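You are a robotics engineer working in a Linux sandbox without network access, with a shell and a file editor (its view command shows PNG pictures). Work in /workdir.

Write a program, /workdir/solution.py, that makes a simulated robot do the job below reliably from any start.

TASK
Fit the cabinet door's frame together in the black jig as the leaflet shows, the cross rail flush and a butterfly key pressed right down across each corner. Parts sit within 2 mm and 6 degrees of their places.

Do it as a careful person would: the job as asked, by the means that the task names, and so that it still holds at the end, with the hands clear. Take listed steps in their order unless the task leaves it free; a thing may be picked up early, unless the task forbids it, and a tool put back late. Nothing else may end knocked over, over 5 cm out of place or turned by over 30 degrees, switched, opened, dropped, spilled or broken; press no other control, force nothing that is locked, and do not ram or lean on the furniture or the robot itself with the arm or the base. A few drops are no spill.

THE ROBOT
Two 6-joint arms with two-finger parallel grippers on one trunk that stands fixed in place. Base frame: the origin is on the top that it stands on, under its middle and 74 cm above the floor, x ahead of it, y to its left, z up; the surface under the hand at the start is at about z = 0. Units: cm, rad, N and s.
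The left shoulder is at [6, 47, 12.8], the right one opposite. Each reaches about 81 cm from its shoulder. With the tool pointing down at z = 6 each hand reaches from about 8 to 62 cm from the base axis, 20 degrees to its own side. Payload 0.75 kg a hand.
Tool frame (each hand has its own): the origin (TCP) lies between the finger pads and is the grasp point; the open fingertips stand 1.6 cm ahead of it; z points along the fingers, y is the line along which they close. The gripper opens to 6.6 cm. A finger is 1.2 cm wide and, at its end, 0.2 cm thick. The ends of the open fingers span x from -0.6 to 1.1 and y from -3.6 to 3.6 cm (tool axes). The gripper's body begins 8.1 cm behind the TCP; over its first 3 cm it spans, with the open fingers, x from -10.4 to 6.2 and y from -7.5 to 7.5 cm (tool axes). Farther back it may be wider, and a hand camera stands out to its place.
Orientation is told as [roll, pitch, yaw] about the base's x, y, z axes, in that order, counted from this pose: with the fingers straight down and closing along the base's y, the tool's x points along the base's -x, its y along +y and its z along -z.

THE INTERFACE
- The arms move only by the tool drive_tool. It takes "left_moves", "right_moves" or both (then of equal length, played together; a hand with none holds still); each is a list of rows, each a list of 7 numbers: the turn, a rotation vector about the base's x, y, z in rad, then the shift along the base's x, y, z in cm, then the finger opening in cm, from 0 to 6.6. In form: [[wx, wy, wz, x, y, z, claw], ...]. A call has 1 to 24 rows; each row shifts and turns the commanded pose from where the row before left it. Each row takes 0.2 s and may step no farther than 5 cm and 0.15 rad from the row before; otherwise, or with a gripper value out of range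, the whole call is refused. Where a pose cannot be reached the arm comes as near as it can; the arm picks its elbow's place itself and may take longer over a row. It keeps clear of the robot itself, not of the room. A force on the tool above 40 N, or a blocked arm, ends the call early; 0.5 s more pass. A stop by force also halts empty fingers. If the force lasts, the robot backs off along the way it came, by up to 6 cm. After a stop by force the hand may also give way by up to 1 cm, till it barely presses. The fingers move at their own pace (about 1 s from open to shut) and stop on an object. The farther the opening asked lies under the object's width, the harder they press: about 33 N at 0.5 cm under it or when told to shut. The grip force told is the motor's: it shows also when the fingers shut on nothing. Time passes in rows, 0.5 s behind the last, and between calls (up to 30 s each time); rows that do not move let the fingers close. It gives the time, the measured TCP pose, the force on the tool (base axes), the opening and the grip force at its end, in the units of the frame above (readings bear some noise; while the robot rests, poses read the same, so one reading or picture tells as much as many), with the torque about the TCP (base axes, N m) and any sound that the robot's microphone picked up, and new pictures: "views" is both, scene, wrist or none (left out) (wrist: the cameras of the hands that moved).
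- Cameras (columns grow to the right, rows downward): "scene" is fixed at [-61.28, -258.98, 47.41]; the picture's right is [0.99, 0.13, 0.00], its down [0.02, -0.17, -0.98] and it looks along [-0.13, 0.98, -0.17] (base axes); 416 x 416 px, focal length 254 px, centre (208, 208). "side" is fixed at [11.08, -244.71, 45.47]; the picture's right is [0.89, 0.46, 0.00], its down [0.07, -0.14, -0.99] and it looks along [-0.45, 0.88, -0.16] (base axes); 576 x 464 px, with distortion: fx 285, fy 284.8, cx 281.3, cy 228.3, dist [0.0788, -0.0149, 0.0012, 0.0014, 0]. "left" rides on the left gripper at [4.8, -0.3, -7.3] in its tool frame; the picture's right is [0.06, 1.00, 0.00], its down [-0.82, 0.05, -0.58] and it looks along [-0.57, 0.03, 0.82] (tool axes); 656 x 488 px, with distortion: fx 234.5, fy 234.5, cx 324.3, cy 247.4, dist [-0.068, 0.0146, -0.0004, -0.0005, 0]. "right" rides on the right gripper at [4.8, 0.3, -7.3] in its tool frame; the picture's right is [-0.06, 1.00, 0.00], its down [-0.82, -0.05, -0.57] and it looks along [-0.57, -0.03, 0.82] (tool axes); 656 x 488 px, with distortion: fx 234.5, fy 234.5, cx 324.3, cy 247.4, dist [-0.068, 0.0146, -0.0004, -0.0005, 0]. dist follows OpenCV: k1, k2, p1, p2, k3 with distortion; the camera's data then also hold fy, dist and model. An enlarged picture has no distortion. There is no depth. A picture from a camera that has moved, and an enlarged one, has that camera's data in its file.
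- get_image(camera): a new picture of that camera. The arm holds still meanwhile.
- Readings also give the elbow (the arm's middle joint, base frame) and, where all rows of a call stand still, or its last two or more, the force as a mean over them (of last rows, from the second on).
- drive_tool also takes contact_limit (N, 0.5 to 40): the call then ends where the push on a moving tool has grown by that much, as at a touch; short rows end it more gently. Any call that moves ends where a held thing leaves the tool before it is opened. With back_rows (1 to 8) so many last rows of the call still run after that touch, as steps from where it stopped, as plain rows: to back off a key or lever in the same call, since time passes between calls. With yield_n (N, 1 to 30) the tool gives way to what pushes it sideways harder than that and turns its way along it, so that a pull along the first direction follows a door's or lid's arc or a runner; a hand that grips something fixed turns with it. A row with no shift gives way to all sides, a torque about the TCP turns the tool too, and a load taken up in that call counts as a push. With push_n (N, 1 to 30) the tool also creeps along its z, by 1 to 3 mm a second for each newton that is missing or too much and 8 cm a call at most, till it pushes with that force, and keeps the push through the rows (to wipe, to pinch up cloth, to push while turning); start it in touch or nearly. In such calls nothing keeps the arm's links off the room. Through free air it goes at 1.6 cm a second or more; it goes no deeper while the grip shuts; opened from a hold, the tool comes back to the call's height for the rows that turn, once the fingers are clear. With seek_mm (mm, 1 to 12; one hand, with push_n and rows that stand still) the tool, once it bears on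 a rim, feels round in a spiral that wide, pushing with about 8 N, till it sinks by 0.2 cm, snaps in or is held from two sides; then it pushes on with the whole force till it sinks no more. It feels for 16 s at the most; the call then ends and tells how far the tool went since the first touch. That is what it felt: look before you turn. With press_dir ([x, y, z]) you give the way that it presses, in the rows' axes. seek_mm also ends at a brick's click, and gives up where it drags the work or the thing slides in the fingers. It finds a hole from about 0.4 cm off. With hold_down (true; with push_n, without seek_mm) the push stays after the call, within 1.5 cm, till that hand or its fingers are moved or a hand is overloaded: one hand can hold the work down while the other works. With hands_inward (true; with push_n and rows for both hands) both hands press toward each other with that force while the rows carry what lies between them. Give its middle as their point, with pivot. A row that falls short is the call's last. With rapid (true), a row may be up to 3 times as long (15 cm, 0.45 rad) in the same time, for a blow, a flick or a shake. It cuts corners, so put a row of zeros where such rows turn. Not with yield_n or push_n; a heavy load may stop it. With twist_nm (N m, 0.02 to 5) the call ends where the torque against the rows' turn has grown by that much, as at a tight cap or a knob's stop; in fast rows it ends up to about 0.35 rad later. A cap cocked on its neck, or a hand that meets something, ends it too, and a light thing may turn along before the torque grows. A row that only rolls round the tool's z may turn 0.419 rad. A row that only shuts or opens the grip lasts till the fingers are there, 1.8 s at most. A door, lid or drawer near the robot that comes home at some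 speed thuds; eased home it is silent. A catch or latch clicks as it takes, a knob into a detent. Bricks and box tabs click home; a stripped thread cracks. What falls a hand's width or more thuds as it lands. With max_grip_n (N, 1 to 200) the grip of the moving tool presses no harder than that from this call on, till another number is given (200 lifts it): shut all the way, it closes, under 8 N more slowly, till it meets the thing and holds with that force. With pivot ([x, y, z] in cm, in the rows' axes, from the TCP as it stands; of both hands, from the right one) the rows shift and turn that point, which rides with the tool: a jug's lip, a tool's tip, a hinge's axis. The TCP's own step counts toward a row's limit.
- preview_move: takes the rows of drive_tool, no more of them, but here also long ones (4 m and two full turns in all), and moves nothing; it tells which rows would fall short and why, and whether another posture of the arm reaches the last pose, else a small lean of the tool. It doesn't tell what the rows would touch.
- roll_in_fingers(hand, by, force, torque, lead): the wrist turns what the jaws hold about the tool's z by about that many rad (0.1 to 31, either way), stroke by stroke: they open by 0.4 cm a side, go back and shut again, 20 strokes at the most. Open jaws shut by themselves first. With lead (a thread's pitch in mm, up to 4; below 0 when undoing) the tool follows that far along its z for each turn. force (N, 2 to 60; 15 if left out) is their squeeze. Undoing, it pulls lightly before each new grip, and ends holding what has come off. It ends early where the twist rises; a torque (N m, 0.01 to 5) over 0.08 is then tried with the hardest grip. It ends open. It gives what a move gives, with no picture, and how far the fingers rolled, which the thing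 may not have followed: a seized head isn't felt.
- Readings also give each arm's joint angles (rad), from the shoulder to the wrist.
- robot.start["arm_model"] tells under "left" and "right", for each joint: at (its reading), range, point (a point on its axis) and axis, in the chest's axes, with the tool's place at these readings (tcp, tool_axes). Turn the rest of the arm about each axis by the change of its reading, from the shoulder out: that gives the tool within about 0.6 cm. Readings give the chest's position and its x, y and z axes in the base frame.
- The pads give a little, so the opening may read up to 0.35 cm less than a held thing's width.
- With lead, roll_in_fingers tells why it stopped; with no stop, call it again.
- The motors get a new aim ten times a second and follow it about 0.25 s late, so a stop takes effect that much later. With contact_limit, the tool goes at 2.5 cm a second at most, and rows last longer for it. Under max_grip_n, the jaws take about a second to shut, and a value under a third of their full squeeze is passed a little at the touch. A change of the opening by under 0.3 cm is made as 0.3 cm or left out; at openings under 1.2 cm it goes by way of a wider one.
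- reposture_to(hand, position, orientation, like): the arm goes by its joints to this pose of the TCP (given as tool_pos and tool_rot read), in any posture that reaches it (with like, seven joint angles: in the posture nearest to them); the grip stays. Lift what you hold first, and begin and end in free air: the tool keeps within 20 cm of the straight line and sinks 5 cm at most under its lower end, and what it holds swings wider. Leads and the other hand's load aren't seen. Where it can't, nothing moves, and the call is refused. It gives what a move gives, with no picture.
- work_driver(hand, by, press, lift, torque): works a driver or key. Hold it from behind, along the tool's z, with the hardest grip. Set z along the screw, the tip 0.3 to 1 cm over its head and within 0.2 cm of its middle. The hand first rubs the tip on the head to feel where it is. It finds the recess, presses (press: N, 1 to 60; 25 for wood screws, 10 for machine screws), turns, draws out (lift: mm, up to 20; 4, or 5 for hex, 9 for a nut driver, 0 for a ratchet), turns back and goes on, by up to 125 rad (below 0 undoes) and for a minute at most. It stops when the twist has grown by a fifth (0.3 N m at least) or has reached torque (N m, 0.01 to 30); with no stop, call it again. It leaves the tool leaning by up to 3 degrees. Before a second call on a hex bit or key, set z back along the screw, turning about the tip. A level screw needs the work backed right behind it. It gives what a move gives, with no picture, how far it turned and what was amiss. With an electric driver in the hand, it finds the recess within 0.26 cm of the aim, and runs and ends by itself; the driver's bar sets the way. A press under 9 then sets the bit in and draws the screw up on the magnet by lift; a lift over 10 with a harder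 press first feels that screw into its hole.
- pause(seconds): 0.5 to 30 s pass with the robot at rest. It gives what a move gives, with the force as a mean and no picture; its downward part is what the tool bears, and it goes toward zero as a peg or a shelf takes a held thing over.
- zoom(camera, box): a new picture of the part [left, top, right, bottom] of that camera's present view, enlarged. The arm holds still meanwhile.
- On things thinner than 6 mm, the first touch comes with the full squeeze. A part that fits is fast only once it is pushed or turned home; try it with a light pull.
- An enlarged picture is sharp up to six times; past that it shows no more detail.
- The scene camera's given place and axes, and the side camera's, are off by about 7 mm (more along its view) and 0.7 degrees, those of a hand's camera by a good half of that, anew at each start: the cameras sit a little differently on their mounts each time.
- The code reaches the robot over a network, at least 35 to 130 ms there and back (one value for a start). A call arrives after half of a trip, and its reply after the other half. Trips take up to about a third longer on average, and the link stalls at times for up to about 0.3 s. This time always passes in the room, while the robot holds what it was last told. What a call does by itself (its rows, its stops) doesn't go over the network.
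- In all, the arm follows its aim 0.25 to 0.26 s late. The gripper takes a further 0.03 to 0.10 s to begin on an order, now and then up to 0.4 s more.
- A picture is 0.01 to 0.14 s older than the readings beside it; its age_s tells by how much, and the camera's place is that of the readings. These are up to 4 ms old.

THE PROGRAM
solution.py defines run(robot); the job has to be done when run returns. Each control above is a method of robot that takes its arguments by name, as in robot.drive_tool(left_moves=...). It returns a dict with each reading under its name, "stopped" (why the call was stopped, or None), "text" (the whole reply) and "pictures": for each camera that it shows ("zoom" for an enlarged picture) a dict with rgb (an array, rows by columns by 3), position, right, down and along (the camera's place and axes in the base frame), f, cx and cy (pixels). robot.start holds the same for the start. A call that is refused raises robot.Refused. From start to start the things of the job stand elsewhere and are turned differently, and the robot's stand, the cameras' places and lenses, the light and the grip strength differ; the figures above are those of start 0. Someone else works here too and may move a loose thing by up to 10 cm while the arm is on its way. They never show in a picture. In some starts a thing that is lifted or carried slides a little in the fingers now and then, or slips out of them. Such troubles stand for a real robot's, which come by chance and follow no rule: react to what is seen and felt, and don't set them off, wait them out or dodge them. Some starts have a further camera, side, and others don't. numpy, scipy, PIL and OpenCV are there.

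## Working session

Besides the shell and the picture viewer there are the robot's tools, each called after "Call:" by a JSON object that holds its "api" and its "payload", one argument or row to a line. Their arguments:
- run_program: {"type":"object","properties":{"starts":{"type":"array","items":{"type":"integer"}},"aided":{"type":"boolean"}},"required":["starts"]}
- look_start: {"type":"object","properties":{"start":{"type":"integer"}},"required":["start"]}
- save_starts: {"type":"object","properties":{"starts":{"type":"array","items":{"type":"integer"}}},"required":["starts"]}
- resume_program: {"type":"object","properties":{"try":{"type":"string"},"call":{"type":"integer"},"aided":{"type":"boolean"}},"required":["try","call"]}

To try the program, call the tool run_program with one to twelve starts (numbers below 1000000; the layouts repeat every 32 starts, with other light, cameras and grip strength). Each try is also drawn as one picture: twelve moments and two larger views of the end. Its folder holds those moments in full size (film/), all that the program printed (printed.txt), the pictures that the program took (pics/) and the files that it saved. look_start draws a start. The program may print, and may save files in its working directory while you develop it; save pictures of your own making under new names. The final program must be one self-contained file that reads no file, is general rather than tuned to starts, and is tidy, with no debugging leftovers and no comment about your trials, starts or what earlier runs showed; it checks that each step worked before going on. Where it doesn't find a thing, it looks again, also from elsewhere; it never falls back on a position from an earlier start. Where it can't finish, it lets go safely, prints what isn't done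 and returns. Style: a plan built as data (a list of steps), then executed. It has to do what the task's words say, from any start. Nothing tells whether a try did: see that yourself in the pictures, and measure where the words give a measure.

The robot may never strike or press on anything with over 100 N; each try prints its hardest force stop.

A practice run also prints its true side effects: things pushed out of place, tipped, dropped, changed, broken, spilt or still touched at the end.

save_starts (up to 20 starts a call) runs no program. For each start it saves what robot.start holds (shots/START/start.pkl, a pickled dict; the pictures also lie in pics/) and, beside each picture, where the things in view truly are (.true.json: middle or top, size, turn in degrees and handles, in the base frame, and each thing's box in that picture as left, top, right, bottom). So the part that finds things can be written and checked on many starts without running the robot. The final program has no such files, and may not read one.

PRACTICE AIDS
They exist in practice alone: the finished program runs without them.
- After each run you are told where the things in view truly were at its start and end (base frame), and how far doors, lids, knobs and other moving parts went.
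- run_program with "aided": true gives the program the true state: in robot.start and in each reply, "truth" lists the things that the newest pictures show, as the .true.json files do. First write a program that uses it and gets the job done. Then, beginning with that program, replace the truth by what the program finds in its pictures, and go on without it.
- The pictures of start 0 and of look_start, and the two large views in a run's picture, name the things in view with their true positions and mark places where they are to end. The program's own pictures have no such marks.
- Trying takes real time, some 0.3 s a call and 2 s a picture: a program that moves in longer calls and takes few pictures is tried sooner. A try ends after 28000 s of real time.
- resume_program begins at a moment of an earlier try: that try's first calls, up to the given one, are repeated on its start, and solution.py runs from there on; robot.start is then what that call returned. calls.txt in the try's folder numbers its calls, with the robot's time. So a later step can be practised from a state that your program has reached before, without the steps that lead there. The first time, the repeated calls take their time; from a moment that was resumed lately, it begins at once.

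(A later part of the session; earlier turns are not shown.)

```bash
cd /workdir; mkdir -p tmp; cat > tmp/sum.py <<'E'
import json,pickle,glob,numpy as np
from PIL import Image
for s in range(32):
    d=pickle.load(open(f'shots/{s}/start.pkl','rb'))
    th={}
    for f in glob.glob(f'shots/{s}/pics/*.true.json'):
        for t in json.load(open(f))['things']:
            th[(t['name'],tuple(t['centre']))]=t
    print(s,list(d['pictures']),'L',d['left_tool_pos'],'R',d['right_tool_pos'])
    for k in sorted(th):
        t=th[k]; print('    ',t['name'],t['centre'],t['size'],t['yaw'],t['tilt'])
for g in range(4):
    W=Image.new('RGB',(4*492,4*366))
    for i in range(8):
        s=g*8+i
        d=pickle.load(open(f'shots/{s}/start.pkl','rb'))
        for j,c in enumerate(['left','right']):
            im=Image.fromarray(d['pictures'][c]['rgb'][::-1,::-1]).resize((492,366))
            W.paste(im,(((i%2)*2+j)*492,(i//2)*366))
    W.save(f'tmp/m{g}.png')
E
python3 tmp/sum.py
```

```text
0 ['scene', 'right', 'left', 'side'] L [28.7, 1.85, 21.32] R [33.21, -25.3, 21.62]
     cabinet door leaflet [62.0, -3.3, 13.3] [42.0, 19.3, 26.5] -89.0 0
     long maple rail [34.6, 17.5, 0.9] [25.8, 4.0, 1.8] 175.0 0
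     long maple rail [37.6, 25.2, 0.9] [25.8, 4.0, 1.8] 1.0 0
     short maple side [28.0, -26.0, 0.9] [18.8, 4.0, 1.8] -5.0 0
     short maple side [39.4, -33.7, 0.9] [18.8, 4.0, 1.8] 172.0 0
     walnut butterfly key [22.2, -44.6, 1.0] [3.0, 1.7, 2.0] 51.0 0
     walnut butterfly key [25.3, -38.2, 1.0] [3.0, 1.7, 2.0] 110.0 0
     walnut butterfly key [35.6, -47.4, 1.0] [3.0, 1.7, 2.0] 120.0 0
     walnut butterfly key [43.2, -39.6, 1.0] [3.0, 1.7, 2.0] 5.0 0
     walnut cross rail [28.7, 37.5, 0.9] [14.9, 2.6, 1.8] 178.0 0
1 ['scene', 'right', 'left', 'side'] L [33.01, 12.34, 21.47] R [35.13, -22.56, 21.53]
     cabinet door leaflet [56.5, -5.5, 13.3] [42.0, 19.3, 26.5] -91.0 0
     long maple rail [34.0, 27.9, 0.9] [25.8, 4.0, 1.8] -6.0 0
     long maple rail [39.8, 20.1, 0.9] [25.8, 4.0, 1.8] -1.0 0
     new sanding sleeve [26.0, 48.5, 3.8] [4.4, 4.4, 7.6] -90.0 0
     short maple side [24.5, -20.0, 0.9] [18.8, 4.0, 1.8] 0.0 0
     short maple side [28.2, -29.2, 0.9] [18.8, 4.0, 1.8] -171.0 0
     walnut butterfly key [13.9, -27.9, 1.0] [3.0, 1.7, 2.0] -71.0 0
     walnut butterfly key [32.2, -37.0, 1.0] [3.0, 1.7, 2.0] -12.0 0
     walnut butterfly key [43.3, -36.5, 1.0] [3.0, 1.7, 2.0] 79.0 0
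     walnut butterfly key [49.8, -34.0, 1.0] [3.0, 1.7, 2.0] -1.0 0
     walnut cross rail [39.7, 37.7, 0.9] [14.9, 2.6, 1.8] -26.0 0
2 ['scene', 'right', 'left', 'side'] L [28.74, -0.14, 21.28] R [27.64, -40.62, 24.13]
     cabinet door leaflet [61.7, -27.1, 13.3] [42.0, 19.3, 26.5] -87.0 0
     long maple rail [21.4, 5.0, 0.9] [25.8, 4.0, 1.8] -162.0 0
     long maple rail [27.1, -5.9, 0.9] [25.8, 4.0, 1.8] 0.0 0
     new sanding sleeve [31.0, 23.5, 3.8] [4.4, 4.4, 7.6] -90.0 0
     short maple side [13.0, -66.7, 0.9] [18.8, 4.0, 1.8] 167.0 0
     short maple side [15.5, -28.2, 0.9] [18.8, 4.0, 1.8] -121.0 0
     walnut butterfly key [16.2, -55.3, 1.0] [3.0, 1.7, 2.0] 68.0 0
     walnut butterfly key [33.4, -54.3, 1.0] [3.0, 1.7, 2.0] 80.0 0
     walnut butterfly key [45.1, -46.2, 1.0] [3.0, 1.7, 2.0] -95.0 0
     walnut butterfly key [51.8, -69.8, 1.0] [3.0, 1.7, 2.0] -156.0 0
     walnut cross rail [45.0, 12.9, 0.9] [14.9, 2.6, 1.8] 149.0 0
     worn sanding sleeve [38.0, 41.0, 12.4] [4.4, 4.4, 7.6] -90.0 0
3 ['scene', 'right', 'left', 'side'] L [33.81, 9.8, 21.41] R [35.54, -21.68, 21.52]
     cabinet door leaflet [57.1, -1.7, 13.3] [42.0, 19.3, 26.5] -92.0 0
     long maple rail [31.5, 21.5, 0.9] [25.8, 4.0, 1.8] 0.0 0
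     long maple rail [38.6, 28.5, 0.9] [25.8, 4.0, 1.8] 1.0 0
     new sanding sleeve [26.0, 48.5, 3.8] [4.4, 4.4, 7.6] -90.0 0
     short maple side [19.3, -29.5, 0.9] [18.8, 4.0, 1.8] 179.0 0
     short maple side [31.4, -23.0, 0.9] [18.8, 4.0, 1.8] -1.0 0
     walnut butterfly key [28.7, -37.3, 1.0] [3.0, 1.7, 2.0] -18.0 0
     walnut butterfly key [33.1, -30.7, 1.0] [3.0, 1.7, 2.0] 115.0 0
     walnut butterfly key [47.4, -29.9, 1.0] [3.0, 1.7, 2.0] -129.0 0
     walnut cross rail [32.7, 43.0, 0.9] [14.9, 2.6, 1.8] 77.0 0
4 ['scene', 'right', 'left', 'side'] L [35.01, 4.02, 21.27] R [29.77, -19.14, 30.08]
     cabinet door leaflet [60.8, -12.9, 13.3] [42.0, 19.3, 26.5] -87.0 0
     long maple rail [28.0, 27.5, 0.9] [25.8, 4.0, 1.8] 0.0 0
     long maple rail [34.1, 16.1, 0.9] [25.8, 4.0, 1.8] 4.0 0
     new sanding sleeve [31.0, 43.5, 3.8] [4.4, 4.4, 7.6] -90.0 0
     short maple side [16.9, -19.5, 0.9] [18.8, 4.0, 1.8] -94.0 0
     short maple side [33.4, -28.2, 0.9] [18.8, 4.0, 1.8] -17.0 0
     walnut butterfly key [21.2, -34.9, 1.0] [3.0, 1.7, 2.0] -101.0 0
     walnut butterfly key [25.0, -42.7, 1.0] [3.0, 1.7, 2.0] -107.0 0
     walnut butterfly key [45.1, -41.9, 1.0] [3.0, 1.7, 2.0] 140.0 0
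     walnut butterfly key [46.5, -34.8, 1.0] [3.0, 1.7, 2.0] -7.0 0
     walnut cross rail [48.3, 38.0, 0.9] [14.9, 2.6, 1.8] 158.0 0
5 ['scene', 'right', 'left', 'side'] L [35.08, 3.06, 21.28] R [34.44, -23.55, 21.6]
     cabinet door leaflet [61.8, -4.9, 13.3] [42.0, 19.3, 26.5] -90.0 0
     long maple rail [21.1, 25.4, 0.9] [25.8, 4.0, 1.8] 179.0 0
     long maple rail [35.5, 17.0, 0.9] [25.8, 4.0, 1.8] 0.0 0
     new sanding sleeve [31.0, 43.5, 3.8] [4.4, 4.4, 7.6] -90.0 0
     short maple side [26.3, -26.3, 0.9] [18.8, 4.0, 1.8] 14.0 0
     short maple side [44.1, -45.2, 0.9] [18.8, 4.0, 1.8] -177.0 0
     walnut butterfly key [19.5, -52.2, 1.0] [3.0, 1.7, 2.0] 92.0 0
     walnut butterfly key [31.2, -44.1, 1.0] [3.0, 1.7, 2.0] 27.0 0
     walnut butterfly key [42.1, -25.6, 1.0] [3.0, 1.7, 2.0] 105.0 0
     walnut butterfly key [53.7, -35.6, 1.0] [3.0, 1.7, 2.0] -143.0 0
     walnut cross rail [31.9, 33.3, 0.9] [14.9, 2.6, 1.8] 159.0 0
6 ['scene', 'right', 'left', 'side'] L [28.76, 0.68, 21.31] R [30.45, -37.52, 24.82]
     cabinet door leaflet [62.4, -15.0, 13.3] [42.0, 19.3, 26.5] -90.0 0
     long maple rail [35.7, 13.3, 0.9] [25.8, 4.0, 1.8] 0.0 0
     long maple rail [36.2, 6.1, 0.9] [25.8, 4.0, 1.8] -6.0 0
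     new sanding sleeve [31.0, 33.5, 3.8] [4.4, 4.4, 7.6] -90.0 0
     short maple side [12.7, -17.7, 0.9] [18.8, 4.0, 1.8] 55.0 0
     short maple side [40.6, -53.6, 0.9] [18.8, 4.0, 1.8] 75.0 0
     walnut butterfly key [27.1, -41.3, 1.0] [3.0, 1.7, 2.0] 9.0 0
     walnut butterfly key [31.6, -48.6, 1.0] [3.0, 1.7, 2.0] -171.0 0
     walnut butterfly key [43.8, -36.0, 1.0] [3.0, 1.7, 2.0] 108.0 0
     walnut butterfly key [50.4, -39.5, 1.0] [3.0, 1.7, 2.0] -163.0 0
     walnut cross rail [46.6, 20.8, 0.9] [14.9, 2.6, 1.8] -2.0 0
7 ['scene', 'right', 'left', 'side'] L [28.56, 4.2, 26.68] R [31.71, -27.23, 24.08]
     cabinet door leaflet [60.7, -4.8, 13.3] [42.0, 19.3, 26.5] -90.0 0
     long maple rail [25.2, 28.2, 0.9] [25.8, 4.0, 1.8] 170.0 0
     long maple rail [29.2, 19.5, 0.9] [25.8, 4.0, 1.8] -1.0 0
     short maple side [18.5, -22.6, 0.9] [18.8, 4.0, 1.8] 87.0 0
     short maple side [58.7, -40.2, 0.9] [18.8, 4.0, 1.8] -95.0 0
     walnut butterfly key [19.3, -46.2, 1.0] [3.0, 1.7, 2.0] 51.0 0
     walnut butterfly key [24.4, -38.5, 1.0] [3.0, 1.7, 2.0] 96.0 0
     walnut butterfly key [35.9, -30.2, 1.0] [3.0, 1.7, 2.0] 161.0 0
     walnut butterfly key [36.2, -35.8, 1.0] [3.0, 1.7, 2.0] 139.0 0
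     walnut cross rail [49.9, 34.9, 0.9] [14.9, 2.6, 1.8] -171.0 0
8 ['scene', 'right', 'left', 'side'] L [34.3, 8.05, 21.32] R [29.86, -18.87, 25.66]
     cabinet door leaflet [56.9, -1.8, 13.3] [42.0, 19.3, 26.5] -92.0 0
     long maple rail [27.5, 21.4, 0.9] [25.8, 4.0, 1.8] 3.0 0
     long maple rail [38.3, 29.9, 0.9] [25.8, 4.0, 1.8] 4.0 0
     new sanding sleeve [26.0, 48.5, 3.8] [4.4, 4.4, 7.6] -90.0 0
     short maple side [26.1, -19.6, 0.9] [18.8, 4.0, 1.8] 176.0 0
     short maple side [32.7, -31.1, 0.9] [18.8, 4.0, 1.8] 155.0 0
     walnut butterfly key [18.0, -33.2, 1.0] [3.0, 1.7, 2.0] 142.0 0
     walnut butterfly key [19.8, -45.1, 1.0] [3.0, 1.7, 2.0] -156.0 0
     walnut butterfly key [48.2, -34.2, 1.0] [3.0, 1.7, 2.0] 151.0 0
     walnut butterfly key [51.2, -29.5, 1.0] [3.0, 1.7, 2.0] -96.0 0
     walnut cross rail [27.0, 43.1, 0.9] [14.9, 2.6, 1.8] 179.0 0
9 ['scene', 'right', 'left', 'side'] L [34.66, 6.3, 21.33] R [40.49, -27.39, 21.59]
     cabinet door leaflet [56.7, -3.7, 13.3] [42.0, 19.3, 26.5] -89.0 0
     long maple rail [23.8, 21.7, 0.9] [25.8, 4.0, 1.8] -3.0 0
     long maple rail [31.5, 29.5, 0.9] [25.8, 4.0, 1.8] 0.0 0
     short maple side [8.1, -18.1, 0.9] [18.8, 4.0, 1.8] 24.0 0
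     short maple side [33.9, -43.1, 0.9] [18.8, 4.0, 1.8] -16.0 0
     walnut butterfly key [30.9, -21.4, 1.0] [3.0, 1.7, 2.0] -119.0 0
     walnut butterfly key [41.6, -23.7, 1.0] [3.0, 1.7, 2.0] 163.0 0
     walnut butterfly key [42.8, -31.2, 1.0] [3.0, 1.7, 2.0] -7.0 0
     walnut cross rail [7.7, 29.7, 0.9] [14.9, 2.6, 1.8] 12.0 0
10 ['scene', 'right', 'left', 'side'] L [28.06, 6.81, 27.02] R [30.77, -17.25, 27.63]
     cabinet door leaflet [61.4, 0.2, 13.3] [42.0, 19.3, 26.5] -92.0 0
     long maple rail [35.4, 19.6, 0.9] [25.8, 4.0, 1.8] -5.0 0
     long maple rail [50.1, 28.2, 0.9] [25.8, 4.0, 1.8] 2.0 0
     short maple side [25.4, -25.6, 0.9] [18.8, 4.0, 1.8] 128.0 0
     short maple side [50.9, -36.4, 0.9] [18.8, 4.0, 1.8] -55.0 0
     walnut butterfly key [23.6, -47.7, 1.0] [3.0, 1.7, 2.0] -16.0 0
     walnut butterfly key [30.6, -38.6, 1.0] [3.0, 1.7, 2.0] -128.0 0
     walnut butterfly key [46.7, -23.4, 1.0] [3.0, 1.7, 2.0] -60.0 0
     walnut cross rail [49.5, 43.2, 0.9] [14.9, 2.6, 1.8] 138.0 0
11 ['scene', 'right', 'left', 'side'] L [34.67, 6.44, 21.31] R [34.0, -24.33, 21.65]
     cabinet door leaflet [62.0, -3.8, 13.3] [42.0, 19.3, 26.5] -90.0 0
     long maple rail [30.6, 14.2, 0.9] [25.8, 4.0, 1.8] -2.0 0
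     long maple rail [35.1, 22.2, 0.9] [25.8, 4.0, 1.8] -3.0 0
     new sanding sleeve [31.0, 43.5, 3.8] [4.4, 4.4, 7.6] -90.0 0
     short maple side [10.0, -27.1, 0.9] [18.8, 4.0, 1.8] 137.0 0
     short maple side [40.3, -25.9, 0.9] [18.8, 4.0, 1.8] 10.0 0
     walnut butterfly key [27.7, -36.5, 1.0] [3.0, 1.7, 2.0] -71.0 0
     walnut butterfly key [34.7, -36.7, 1.0] [3.0, 1.7, 2.0] 55.0 0
     walnut butterfly key [39.9, -35.0, 1.0] [3.0, 1.7, 2.0] 46.0 0
     walnut butterfly key [60.2, -35.3, 1.0] [3.0, 1.7, 2.0] 44.0 0
     walnut cross rail [43.7, 37.4, 0.9] [14.9, 2.6, 1.8] 113.0 0
12 ['scene', 'right', 'left', 'side'] L [34.72, 5.75, 21.34] R [31.39, -27.68, 29.89]
     cabinet door leaflet [51.6, 1.1, 13.3] [42.0, 19.3, 26.5] -88.0 0
     long maple rail [17.7, 20.4, 0.9] [25.8, 4.0, 1.8] -1.0 0
     long maple rail [18.9, 26.4, 0.9] [25.8, 4.0, 1.8] -1.0 0
     short maple side [21.1, -20.9, 0.9] [18.8, 4.0, 1.8] -6.0 0
     short maple side [46.3, -32.4, 0.9] [18.8, 4.0, 1.8] -69.0 0
     walnut butterfly key [22.5, -37.5, 1.0] [3.0, 1.7, 2.0] 92.0 0
     walnut butterfly key [29.6, -47.4, 1.0] [3.0, 1.7, 2.0] -82.0 0
     walnut cross rail [31.4, 38.7, 0.9] [14.9, 2.6, 1.8] 23.0 0
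13 ['scene', 'right', 'left', 'side'] L [34.0, 9.11, 21.36] R [31.61, -15.63, 21.48]
     cabinet door leaflet [57.4, 0.0, 13.3] [42.0, 19.3, 26.5] -90.0 0
     long maple rail [27.7, 22.0, 0.9] [25.8, 4.0, 1.8] -176.0 0
     long maple rail [36.0, 32.0, 0.9] [25.8, 4.0, 1.8] -12.0 0
     new sanding sleeve [26.0, 48.5, 3.8] [4.4, 4.4, 7.6] -90.0 0
     short maple side [26.6, -28.0, 0.9] [18.8, 4.0, 1.8] 179.0 0
     short maple side [31.5, -41.1, 0.9] [18.8, 4.0, 1.8] 42.0 0
     walnut butterfly key [20.5, -35.3, 1.0] [3.0, 1.7, 2.0] 98.0 0
     walnut butterfly key [25.2, -20.0, 1.0] [3.0, 1.7, 2.0] 98.0 0
     walnut butterfly key [31.2, -22.9, 1.0] [3.0, 1.7, 2.0] -2.0 0
     walnut butterfly key [52.1, -28.5, 1.0] [3.0, 1.7, 2.0] 132.0 0
     walnut cross rail [38.2, 43.9, 0.9] [14.9, 2.6, 1.8] 19.0 0
14 ['scene', 'right', 'left', 'side'] L [33.99, 9.43, 21.38] R [28.86, -20.57, 30.77]
     cabinet door leaflet [61.6, -6.5, 13.3] [42.0, 19.3, 26.5] -88.0 0
     long maple rail [29.3, 24.2, 0.9] [25.8, 4.0, 1.8] 179.0 0
     long maple rail [37.2, 18.4, 0.9] [25.8, 4.0, 1.8] 0.0 0
     new sanding sleeve [31.0, 43.5, 3.8] [4.4, 4.4, 7.6] -90.0 0
     short maple side [16.8, -19.8, 0.9] [18.8, 4.0, 1.8] -63.0 0
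     short maple side [28.8, -30.0, 0.9] [18.8, 4.0, 1.8] -83.0 0
     walnut butterfly key [22.0, -38.9, 1.0] [3.0, 1.7, 2.0] 35.0 0
     walnut butterfly key [39.0, -31.5, 1.0] [3.0, 1.7, 2.0] -53.0 0
     walnut butterfly key [62.1, -33.8, 1.0] [3.0, 1.7, 2.0] 62.0 0
     walnut cross rail [29.1, 34.7, 0.9] [14.9, 2.6, 1.8] 156.0 0
15 ['scene', 'right', 'left', 'side'] L [33.74, 10.21, 21.45] R [35.74, -21.52, 21.56]
     cabinet door leaflet [57.4, 0.0, 13.3] [42.0, 19.3, 26.5] -90.0 0
     long maple rail [27.2, 31.5, 0.9] [25.8, 4.0, 1.8] 1.0 0
     long maple rail [30.3, 23.4, 0.9] [25.8, 4.0, 1.8] 1.0 0
     new sanding sleeve [26.0, 48.5, 3.8] [4.4, 4.4, 7.6] -90.0 0
     short maple side [31.8, -22.1, 0.9] [18.8, 4.0, 1.8] 6.0 0
     short maple side [37.3, -31.7, 0.9] [18.8, 4.0, 1.8] -179.0 0
     walnut butterfly key [28.3, -40.2, 1.0] [3.0, 1.7, 2.0] 142.0 0
     walnut butterfly key [30.0, -45.9, 1.0] [3.0, 1.7, 2.0] -102.0 0
     walnut cross rail [39.4, 42.6, 0.9] [14.9, 2.6, 1.8] 148.0 0
16 ['scene', 'right', 'left', 'side'] L [33.6, 10.74, 21.38] R [36.91, -19.31, 21.51]
     cabinet door leaflet [55.8, -5.0, 13.3] [42.0, 19.3, 26.5] -92.0 0
     long maple rail [27.0, 27.1, 0.9] [25.8, 4.0, 1.8] 2.0 0
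     long maple rail [30.5, 20.4, 0.9] [25.8, 4.0, 1.8] 0.0 0
     new sanding sleeve [26.0, 48.5, 3.8] [4.4, 4.4, 7.6] -90.0 0
     short maple side [3.2, -27.5, 0.9] [18.8, 4.0, 1.8] -23.0 0
     short maple side [13.9, -7.2, 0.9] [18.8, 4.0, 1.8] -83.0 0
     walnut butterfly key [37.0, -41.0, 1.0] [3.0, 1.7, 2.0] -162.0 0
     walnut butterfly key [37.1, -25.3, 1.0] [3.0, 1.7, 2.0] -66.0 0
     walnut butterfly key [42.0, -32.9, 1.0] [3.0, 1.7, 2.0] -44.0 0
     walnut cross rail [26.7, 41.4, 0.9] [14.9, 2.6, 1.8] -171.0 0
17 ['scene', 'right', 'left', 'side'] L [34.78, 5.6, 21.32] R [42.9, -31.86, 21.57]
     cabinet door leaflet [61.5, -2.8, 13.3] [42.0, 19.3, 26.5] -89.0 0
     long maple rail [34.5, 15.6, 0.9] [25.8, 4.0, 1.8] -1.0 0
     long maple rail [35.7, 26.0, 0.9] [25.8, 4.0, 1.8] -10.0 0
     new sanding sleeve [31.0, 43.5, 3.8] [4.4, 4.4, 7.6] -90.0 0
     short maple side [37.0, -32.9, 0.9] [18.8, 4.0, 1.8] 2.0 0
     short maple side [38.1, -26.5, 0.9] [18.8, 4.0, 1.8] -2.0 0
     walnut butterfly key [19.9, -45.3, 1.0] [3.0, 1.7, 2.0] -15.0 0
     walnut butterfly key [33.3, -39.5, 1.0] [3.0, 1.7, 2.0] 38.0 0
     walnut butterfly key [49.9, -35.2, 1.0] [3.0, 1.7, 2.0] -57.0 0
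     walnut cross rail [42.3, 40.2, 0.9] [14.9, 2.6, 1.8] 98.0 0
18 ['scene', 'right', 'left', 'side'] L [33.08, 12.2, 21.42] R [36.82, -19.56, 21.47]
     cabinet door leaflet [61.8, -0.3, 13.3] [42.0, 19.3, 26.5] -89.0 0
     long maple rail [33.5, 20.7, 0.9] [25.8, 4.0, 1.8] 8.0 0
     long maple rail [35.3, 31.2, 0.9] [25.8, 4.0, 1.8] 0.0 0
     new sanding sleeve [31.0, 48.5, 3.8] [4.4, 4.4, 7.6] -90.0 0
     short maple side [13.3, -7.7, 0.9] [18.8, 4.0, 1.8] 96.0 0
     short maple side [30.1, -21.7, 0.9] [18.8, 4.0, 1.8] 162.0 0
     walnut butterfly key [30.1, -39.5, 1.0] [3.0, 1.7, 2.0] -109.0 0
     walnut butterfly key [55.1, -25.9, 1.0] [3.0, 1.7, 2.0] -23.0 0
     walnut cross rail [35.4, 40.9, 0.9] [14.9, 2.6, 1.8] 12.0 0
19 ['scene', 'right', 'left', 'side'] L [35.05, 3.58, 21.3] R [37.82, -37.68, 25.32]
     cabinet door leaflet [62.4, -10.0, 13.3] [42.0, 19.3, 26.5] -90.0 0
     long maple rail [36.5, 10.2, 0.9] [25.8, 4.0, 1.8] -9.0 0
     long maple rail [53.4, 21.1, 0.9] [25.8, 4.0, 1.8] 179.0 0
     new sanding sleeve [31.0, 38.5, 3.8] [4.4, 4.4, 7.6] -90.0 0
     short maple side [16.2, -22.9, 0.9] [18.8, 4.0, 1.8] 101.0 0
     short maple side [39.9, -33.2, 0.9] [18.8, 4.0, 1.8] -33.0 0
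     walnut butterfly key [8.9, -30.3, 1.0] [3.0, 1.7, 2.0] 179.0 0
     walnut butterfly key [23.8, -42.2, 1.0] [3.0, 1.7, 2.0] -91.0 0
     walnut butterfly key [34.1, -56.8, 1.0] [3.0, 1.7, 2.0] 129.0 0
     walnut butterfly key [52.8, -37.7, 1.0] [3.0, 1.7, 2.0] 7.0 0
     walnut cross rail [25.5, 28.1, 0.9] [14.9, 2.6, 1.8] 3.0 0
20 ['scene', 'right', 'left', 'side'] L [39.6, 46.91, 28.79] R [31.99, -49.65, 29.56]
     blue scrap tray [34.0, 73.5, 1.8] [13.0, 16.0, 3.5] -90.0 0
     clamping washer [38.0, 51.0, 17.0] [4.4, 4.4, 1.2] -90.0 0
     long maple rail [30.2, 7.6, 0.9] [25.8, 4.0, 1.8] 4.0 0
     long maple rail [37.5, 16.7, 0.9] [25.8, 4.0, 1.8] -1.0 0
     new sanding sleeve [31.0, 33.5, 3.8] [4.4, 4.4, 7.6] -90.0 0
     sanding machine leaflet [62.3, 72.5, 13.3] [42.0, 19.3, 26.5] -90.0 0
     short maple side [22.8, -61.6, 0.9] [18.8, 4.0, 1.8] -159.0 0
     short maple side [23.3, -38.0, 0.9] [18.8, 4.0, 1.8] 136.0 0
     spindle knob [38.0, 51.0, 18.7] [4.1, 3.6, 2.2] -90.0 0
     walnut butterfly key [24.7, -50.2, 1.0] [3.0, 1.7, 2.0] -115.0 0
     walnut butterfly key [45.9, -43.6, 1.0] [3.0, 1.7, 2.0] 102.0 0
     walnut butterfly key [46.9, -48.8, 1.0] [3.0, 1.7, 2.0] 27.0 0
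     walnut butterfly key [52.2, -52.9, 1.0] [3.0, 1.7, 2.0] -114.0 0
     walnut cross rail [45.0, 26.4, 0.9] [14.9, 2.6, 1.8] 22.0 0
     worn sanding sleeve [38.0, 51.0, 12.4] [4.4, 4.4, 7.6] -90.0 0
21 ['scene', 'right', 'left', 'side'] L [33.92, 9.78, 21.35] R [39.5, -26.0, 21.52]
     cabinet door leaflet [57.4, 0.0, 13.3] [42.0, 19.3, 26.5] -90.0 0
     long maple rail [28.1, 21.1, 0.9] [25.8, 4.0, 1.8] -6.0 0
     long maple rail [31.5, 29.5, 0.9] [25.8, 4.0, 1.8] 0.0 0
     new sanding sleeve [26.0, 48.5, 3.8] [4.4, 4.4, 7.6] -90.0 0
     short maple side [29.7, -28.4, 0.9] [18.8, 4.0, 1.8] -169.0 0
     short maple side [51.8, -34.0, 0.9] [18.8, 4.0, 1.8] 69.0 0
     walnut butterfly key [32.7, -37.5, 1.0] [3.0, 1.7, 2.0] -100.0 0
     walnut butterfly key [43.5, -34.5, 1.0] [3.0, 1.7, 2.0] 177.0 0
     walnut cross rail [22.9, 37.5, 0.9] [14.9, 2.6, 1.8] -155.0 0
22 ['scene', 'right', 'left', 'side'] L [28.76, 0.08, 21.26] R [31.59, -27.34, 29.62]
     cabinet door leaflet [51.3, -4.1, 13.3] [42.0, 19.3, 26.5] -89.0 0
     long maple rail [17.2, 15.9, 0.9] [25.8, 4.0, 1.8] 8.0 0
     long maple rail [25.9, 23.8, 0.9] [25.8, 4.0, 1.8] -2.0 0
     short maple side [6.1, -21.5, 0.9] [18.8, 4.0, 1.8] 133.0 0
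     short maple side [26.4, -50.0, 0.9] [18.8, 4.0, 1.8] 179.0 0
     walnut butterfly key [25.2, -35.9, 1.0] [3.0, 1.7, 2.0] -121.0 0
     walnut butterfly key [27.3, -27.9, 1.0] [3.0, 1.7, 2.0] -128.0 0
     walnut butterfly key [33.4, -29.0, 1.0] [3.0, 1.7, 2.0] -9.0 0
     walnut butterfly key [41.6, -36.6, 1.0] [3.0, 1.7, 2.0] 11.0 0
     walnut cross rail [38.8, 36.5, 0.9] [14.9, 2.6, 1.8] 146.0 0
23 ['scene', 'right', 'left', 'side'] L [35.04, 3.42, 21.3] R [37.42, -32.12, 25.25]
     cabinet door leaflet [56.7, 1.5, 13.3] [42.0, 19.3, 26.5] -89.0 0
     long maple rail [30.6, 21.0, 0.9] [25.8, 4.0, 1.8] -1.0 0
     long maple rail [31.5, 29.5, 0.9] [25.8, 4.0, 1.8] 0.0 0
     short maple side [19.9, -27.3, 0.9] [18.8, 4.0, 1.8] 45.0 0
     short maple side [52.1, -33.1, 0.9] [18.8, 4.0, 1.8] 88.0 0
     walnut butterfly key [28.0, -41.6, 1.0] [3.0, 1.7, 2.0] -41.0 0
     walnut butterfly key [37.8, -39.7, 1.0] [3.0, 1.7, 2.0] 18.0 0
     walnut butterfly key [40.9, -28.3, 1.0] [3.0, 1.7, 2.0] -59.0 0
     walnut cross rail [34.0, 44.7, 0.9] [14.9, 2.6, 1.8] -107.0 0
24 ['scene', 'right', 'left', 'side'] L [34.22, 8.35, 21.39] R [34.93, -22.83, 21.53]
     cabinet door leaflet [61.9, 0.7, 13.3] [42.0, 19.3, 26.5] -91.0 0
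     long maple rail [26.1, 21.7, 0.9] [25.8, 4.0, 1.8] 7.0 0
     long maple rail [45.0, 31.4, 0.9] [25.8, 4.0, 1.8] 169.0 0
     new sanding sleeve [31.0, 48.5, 3.8] [4.4, 4.4, 7.6] -90.0 0
     short maple side [26.4, -22.4, 0.9] [18.8, 4.0, 1.8] -172.0 0
     short maple side [57.5, -38.0, 0.9] [18.8, 4.0, 1.8] 62.0 0
     walnut butterfly key [23.2, -31.3, 1.0] [3.0, 1.7, 2.0] -88.0 0
     walnut butterfly key [26.2, -46.7, 1.0] [3.0, 1.7, 2.0] 36.0 0
     walnut butterfly key [29.6, -31.4, 1.0] [3.0, 1.7, 2.0] 84.0 0
     walnut butterfly key [46.8, -31.7, 1.0] [3.0, 1.7, 2.0] -116.0 0
     walnut cross rail [44.4, 41.4, 0.9] [14.9, 2.6, 1.8] -167.0 0
25 ['scene', 'right', 'left', 'side'] L [34.11, 8.58, 21.4] R [35.26, -22.27, 24.37]
     cabinet door leaflet [62.1, -1.3, 13.3] [42.0, 19.3, 26.5] -92.0 0
     long maple rail [35.4, 25.2, 0.9] [25.8, 4.0, 1.8] -1.0 0
     long maple rail [35.5, 18.1, 0.9] [25.8, 4.0, 1.8] 3.0 0
     new sanding sleeve [31.0, 43.5, 3.8] [4.4, 4.4, 7.6] -90.0 0
     short maple side [13.6, -28.1, 0.9] [18.8, 4.0, 1.8] 155.0 0
     short maple side [43.0, -44.5, 0.9] [18.8, 4.0, 1.8] -92.0 0
     walnut butterfly key [26.0, -40.6, 1.0] [3.0, 1.7, 2.0] 168.0 0
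     walnut butterfly key [30.1, -36.1, 1.0] [3.0, 1.7, 2.0] -59.0 0
     walnut butterfly key [36.0, -32.2, 1.0] [3.0, 1.7, 2.0] 167.0 0
     walnut butterfly key [53.1, -32.7, 1.0] [3.0, 1.7, 2.0] 47.0 0
     walnut cross rail [38.0, 36.3, 0.9] [14.9, 2.6, 1.8] -3.0 0
26 ['scene', 'right', 'left', 'side'] L [32.86, 12.88, 21.48] R [36.34, -20.46, 21.53]
     cabinet door leaflet [57.2, -3.5, 13.3] [42.0, 19.3, 26.5] -90.0 0
     long maple rail [31.6, 20.5, 0.9] [25.8, 4.0, 1.8] -7.0 0
     long maple rail [36.5, 28.6, 0.9] [25.8, 4.0, 1.8] 3.0 0
     new sanding sleeve [26.0, 48.5, 3.8] [4.4, 4.4, 7.6] -90.0 0
     short maple side [23.1, -26.3, 0.9] [18.8, 4.0, 1.8] -24.0 0
     short maple side [34.2, -45.9, 0.9] [18.8, 4.0, 1.8] -162.0 0
     walnut butterfly key [35.5, -32.0, 1.0] [3.0, 1.7, 2.0] -69.0 0
     walnut butterfly key [41.3, -26.1, 1.0] [3.0, 1.7, 2.0] 28.0 0
     walnut butterfly key [47.8, -29.8, 1.0] [3.0, 1.7, 2.0] 94.0 0
     walnut cross rail [40.8, 40.4, 0.9] [14.9, 2.6, 1.8] -71.0 0
27 ['scene', 'right', 'left', 'side'] L [33.58, 11.05, 24.45] R [31.4, -16.24, 27.84]
     cabinet door leaflet [61.2, -1.7, 13.3] [42.0, 19.3, 26.5] -89.0 0
     long maple rail [24.9, 18.7, 0.9] [25.8, 4.0, 1.8] 2.0 0
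     long maple rail [30.0, 28.2, 0.9] [25.8, 4.0, 1.8] 1.0 0
     new sanding sleeve [31.0, 48.5, 3.8] [4.4, 4.4, 7.6] -90.0 0
     short maple side [16.1, 3.3, 0.9] [18.8, 4.0, 1.8] -82.0 0
     short maple side [20.9, -18.3, 0.9] [18.8, 4.0, 1.8] -19.0 0
     walnut butterfly key [25.2, -28.2, 1.0] [3.0, 1.7, 2.0] -1.0 0
     walnut butterfly key [39.1, -32.9, 1.0] [3.0, 1.7, 2.0] 111.0 0
     walnut cross rail [51.8, 37.1, 0.9] [14.9, 2.6, 1.8] 15.0 0
28 ['scene', 'right', 'left', 'side'] L [34.07, 9.03, 21.41] R [28.79, -20.53, 28.53]
     cabinet door leaflet [61.8, -1.6, 13.3] [42.0, 19.3, 26.5] -92.0 0
     long maple rail [35.7, 21.0, 0.9] [25.8, 4.0, 1.8] -10.0 0
     long maple rail [38.3, 31.1, 0.9] [25.8, 4.0, 1.8] -2.0 0
     new sanding sleeve [31.0, 48.5, 3.8] [4.4, 4.4, 7.6] -90.0 0
     short maple side [21.0, -19.8, 0.9] [18.8, 4.0, 1.8] 16.0 0
     short maple side [40.3, -28.7, 0.9] [18.8, 4.0, 1.8] -179.0 0
     walnut butterfly key [10.8, -28.7, 1.0] [3.0, 1.7, 2.0] 21.0 0
     walnut butterfly key [17.8, -36.2, 1.0] [3.0, 1.7, 2.0] -114.0 0
     walnut butterfly key [23.9, -35.4, 1.0] [3.0, 1.7, 2.0] 176.0 0
     walnut butterfly key [37.9, -47.4, 1.0] [3.0, 1.7, 2.0] 50.0 0
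     walnut cross rail [46.7, 45.1, 0.9] [14.9, 2.6, 1.8] 94.0 0
29 ['scene', 'right', 'left', 'side'] L [34.87, 5.14, 21.3] R [32.22, -26.66, 29.78]
     cabinet door leaflet [56.2, 9.0, 13.3] [42.0, 19.3, 26.5] -91.0 0
     long maple rail [27.6, 21.5, 0.9] [25.8, 4.0, 1.8] -11.0 0
     long maple rail [29.4, 33.6, 0.9] [25.8, 4.0, 1.8] -1.0 0
     short maple side [27.2, -20.7, 0.9] [18.8, 4.0, 1.8] 12.0 0
     short maple side [32.6, -31.3, 0.9] [18.8, 4.0, 1.8] -3.0 0
     walnut butterfly key [23.3, -37.2, 1.0] [3.0, 1.7, 2.0] -66.0 0
     walnut butterfly key [24.6, -43.5, 1.0] [3.0, 1.7, 2.0] -35.0 0
     walnut butterfly key [39.9, -39.5, 1.0] [3.0, 1.7, 2.0] 53.0 0
     walnut cross rail [38.3, 42.8, 0.9] [14.9, 2.6, 1.8] 28.0 0
30 ['scene', 'right', 'left', 'side'] L [28.74, 1.26, 21.33] R [30.83, -28.38, 32.06]
     cabinet door leaflet [61.8, -2.2, 13.3] [42.0, 19.3, 26.5] -93.0 0
     long maple rail [31.2, 14.3, 0.9] [25.8, 4.0, 1.8] 4.0 0
     long maple rail [32.8, 23.0, 0.9] [25.8, 4.0, 1.8] -179.0 0
     short maple side [10.8, -14.3, 0.9] [18.8, 4.0, 1.8] 11.0 0
     short maple side [38.2, -37.0, 0.9] [18.8, 4.0, 1.8] -173.0 0
     walnut butterfly key [25.1, -38.8, 1.0] [3.0, 1.7, 2.0] -119.0 0
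     walnut butterfly key [38.8, -50.8, 1.0] [3.0, 1.7, 2.0] 75.0 0
     walnut butterfly key [56.8, -45.1, 1.0] [3.0, 1.7, 2.0] 143.0 0
     walnut cross rail [44.8, 30.6, 0.9] [14.9, 2.6, 1.8] -165.0 0
31 ['scene', 'right', 'left', 'side'] L [34.68, 6.02, 21.36] R [27.59, -22.18, 30.18]
     cabinet door leaflet [55.2, -6.7, 13.3] [42.0, 19.3, 26.5] -96.0 0
     long maple rail [32.3, 27.7, 0.9] [25.8, 4.0, 1.8] 1.0 0
     long maple rail [36.8, 20.7, 0.9] [25.8, 4.0, 1.8] 1.0 0
     short maple side [16.9, -20.6, 0.9] [18.8, 4.0, 1.8] 0.0 0
     short maple side [30.5, -27.4, 0.9] [18.8, 4.0, 1.8] -177.0 0
     walnut butterfly key [14.9, -35.2, 1.0] [3.0, 1.7, 2.0] 136.0 0
     walnut butterfly key [17.4, -27.7, 1.0] [3.0, 1.7, 2.0] 7.0 0
     walnut butterfly key [29.5, -34.5, 1.0] [3.0, 1.7, 2.0] -108.0 0
     walnut butterfly key [41.0, -35.9, 1.0] [3.0, 1.7, 2.0] 139.0 0
     walnut cross rail [35.3, 36.8, 0.9] [14.9, 2.6, 1.8] 172.0 0
```

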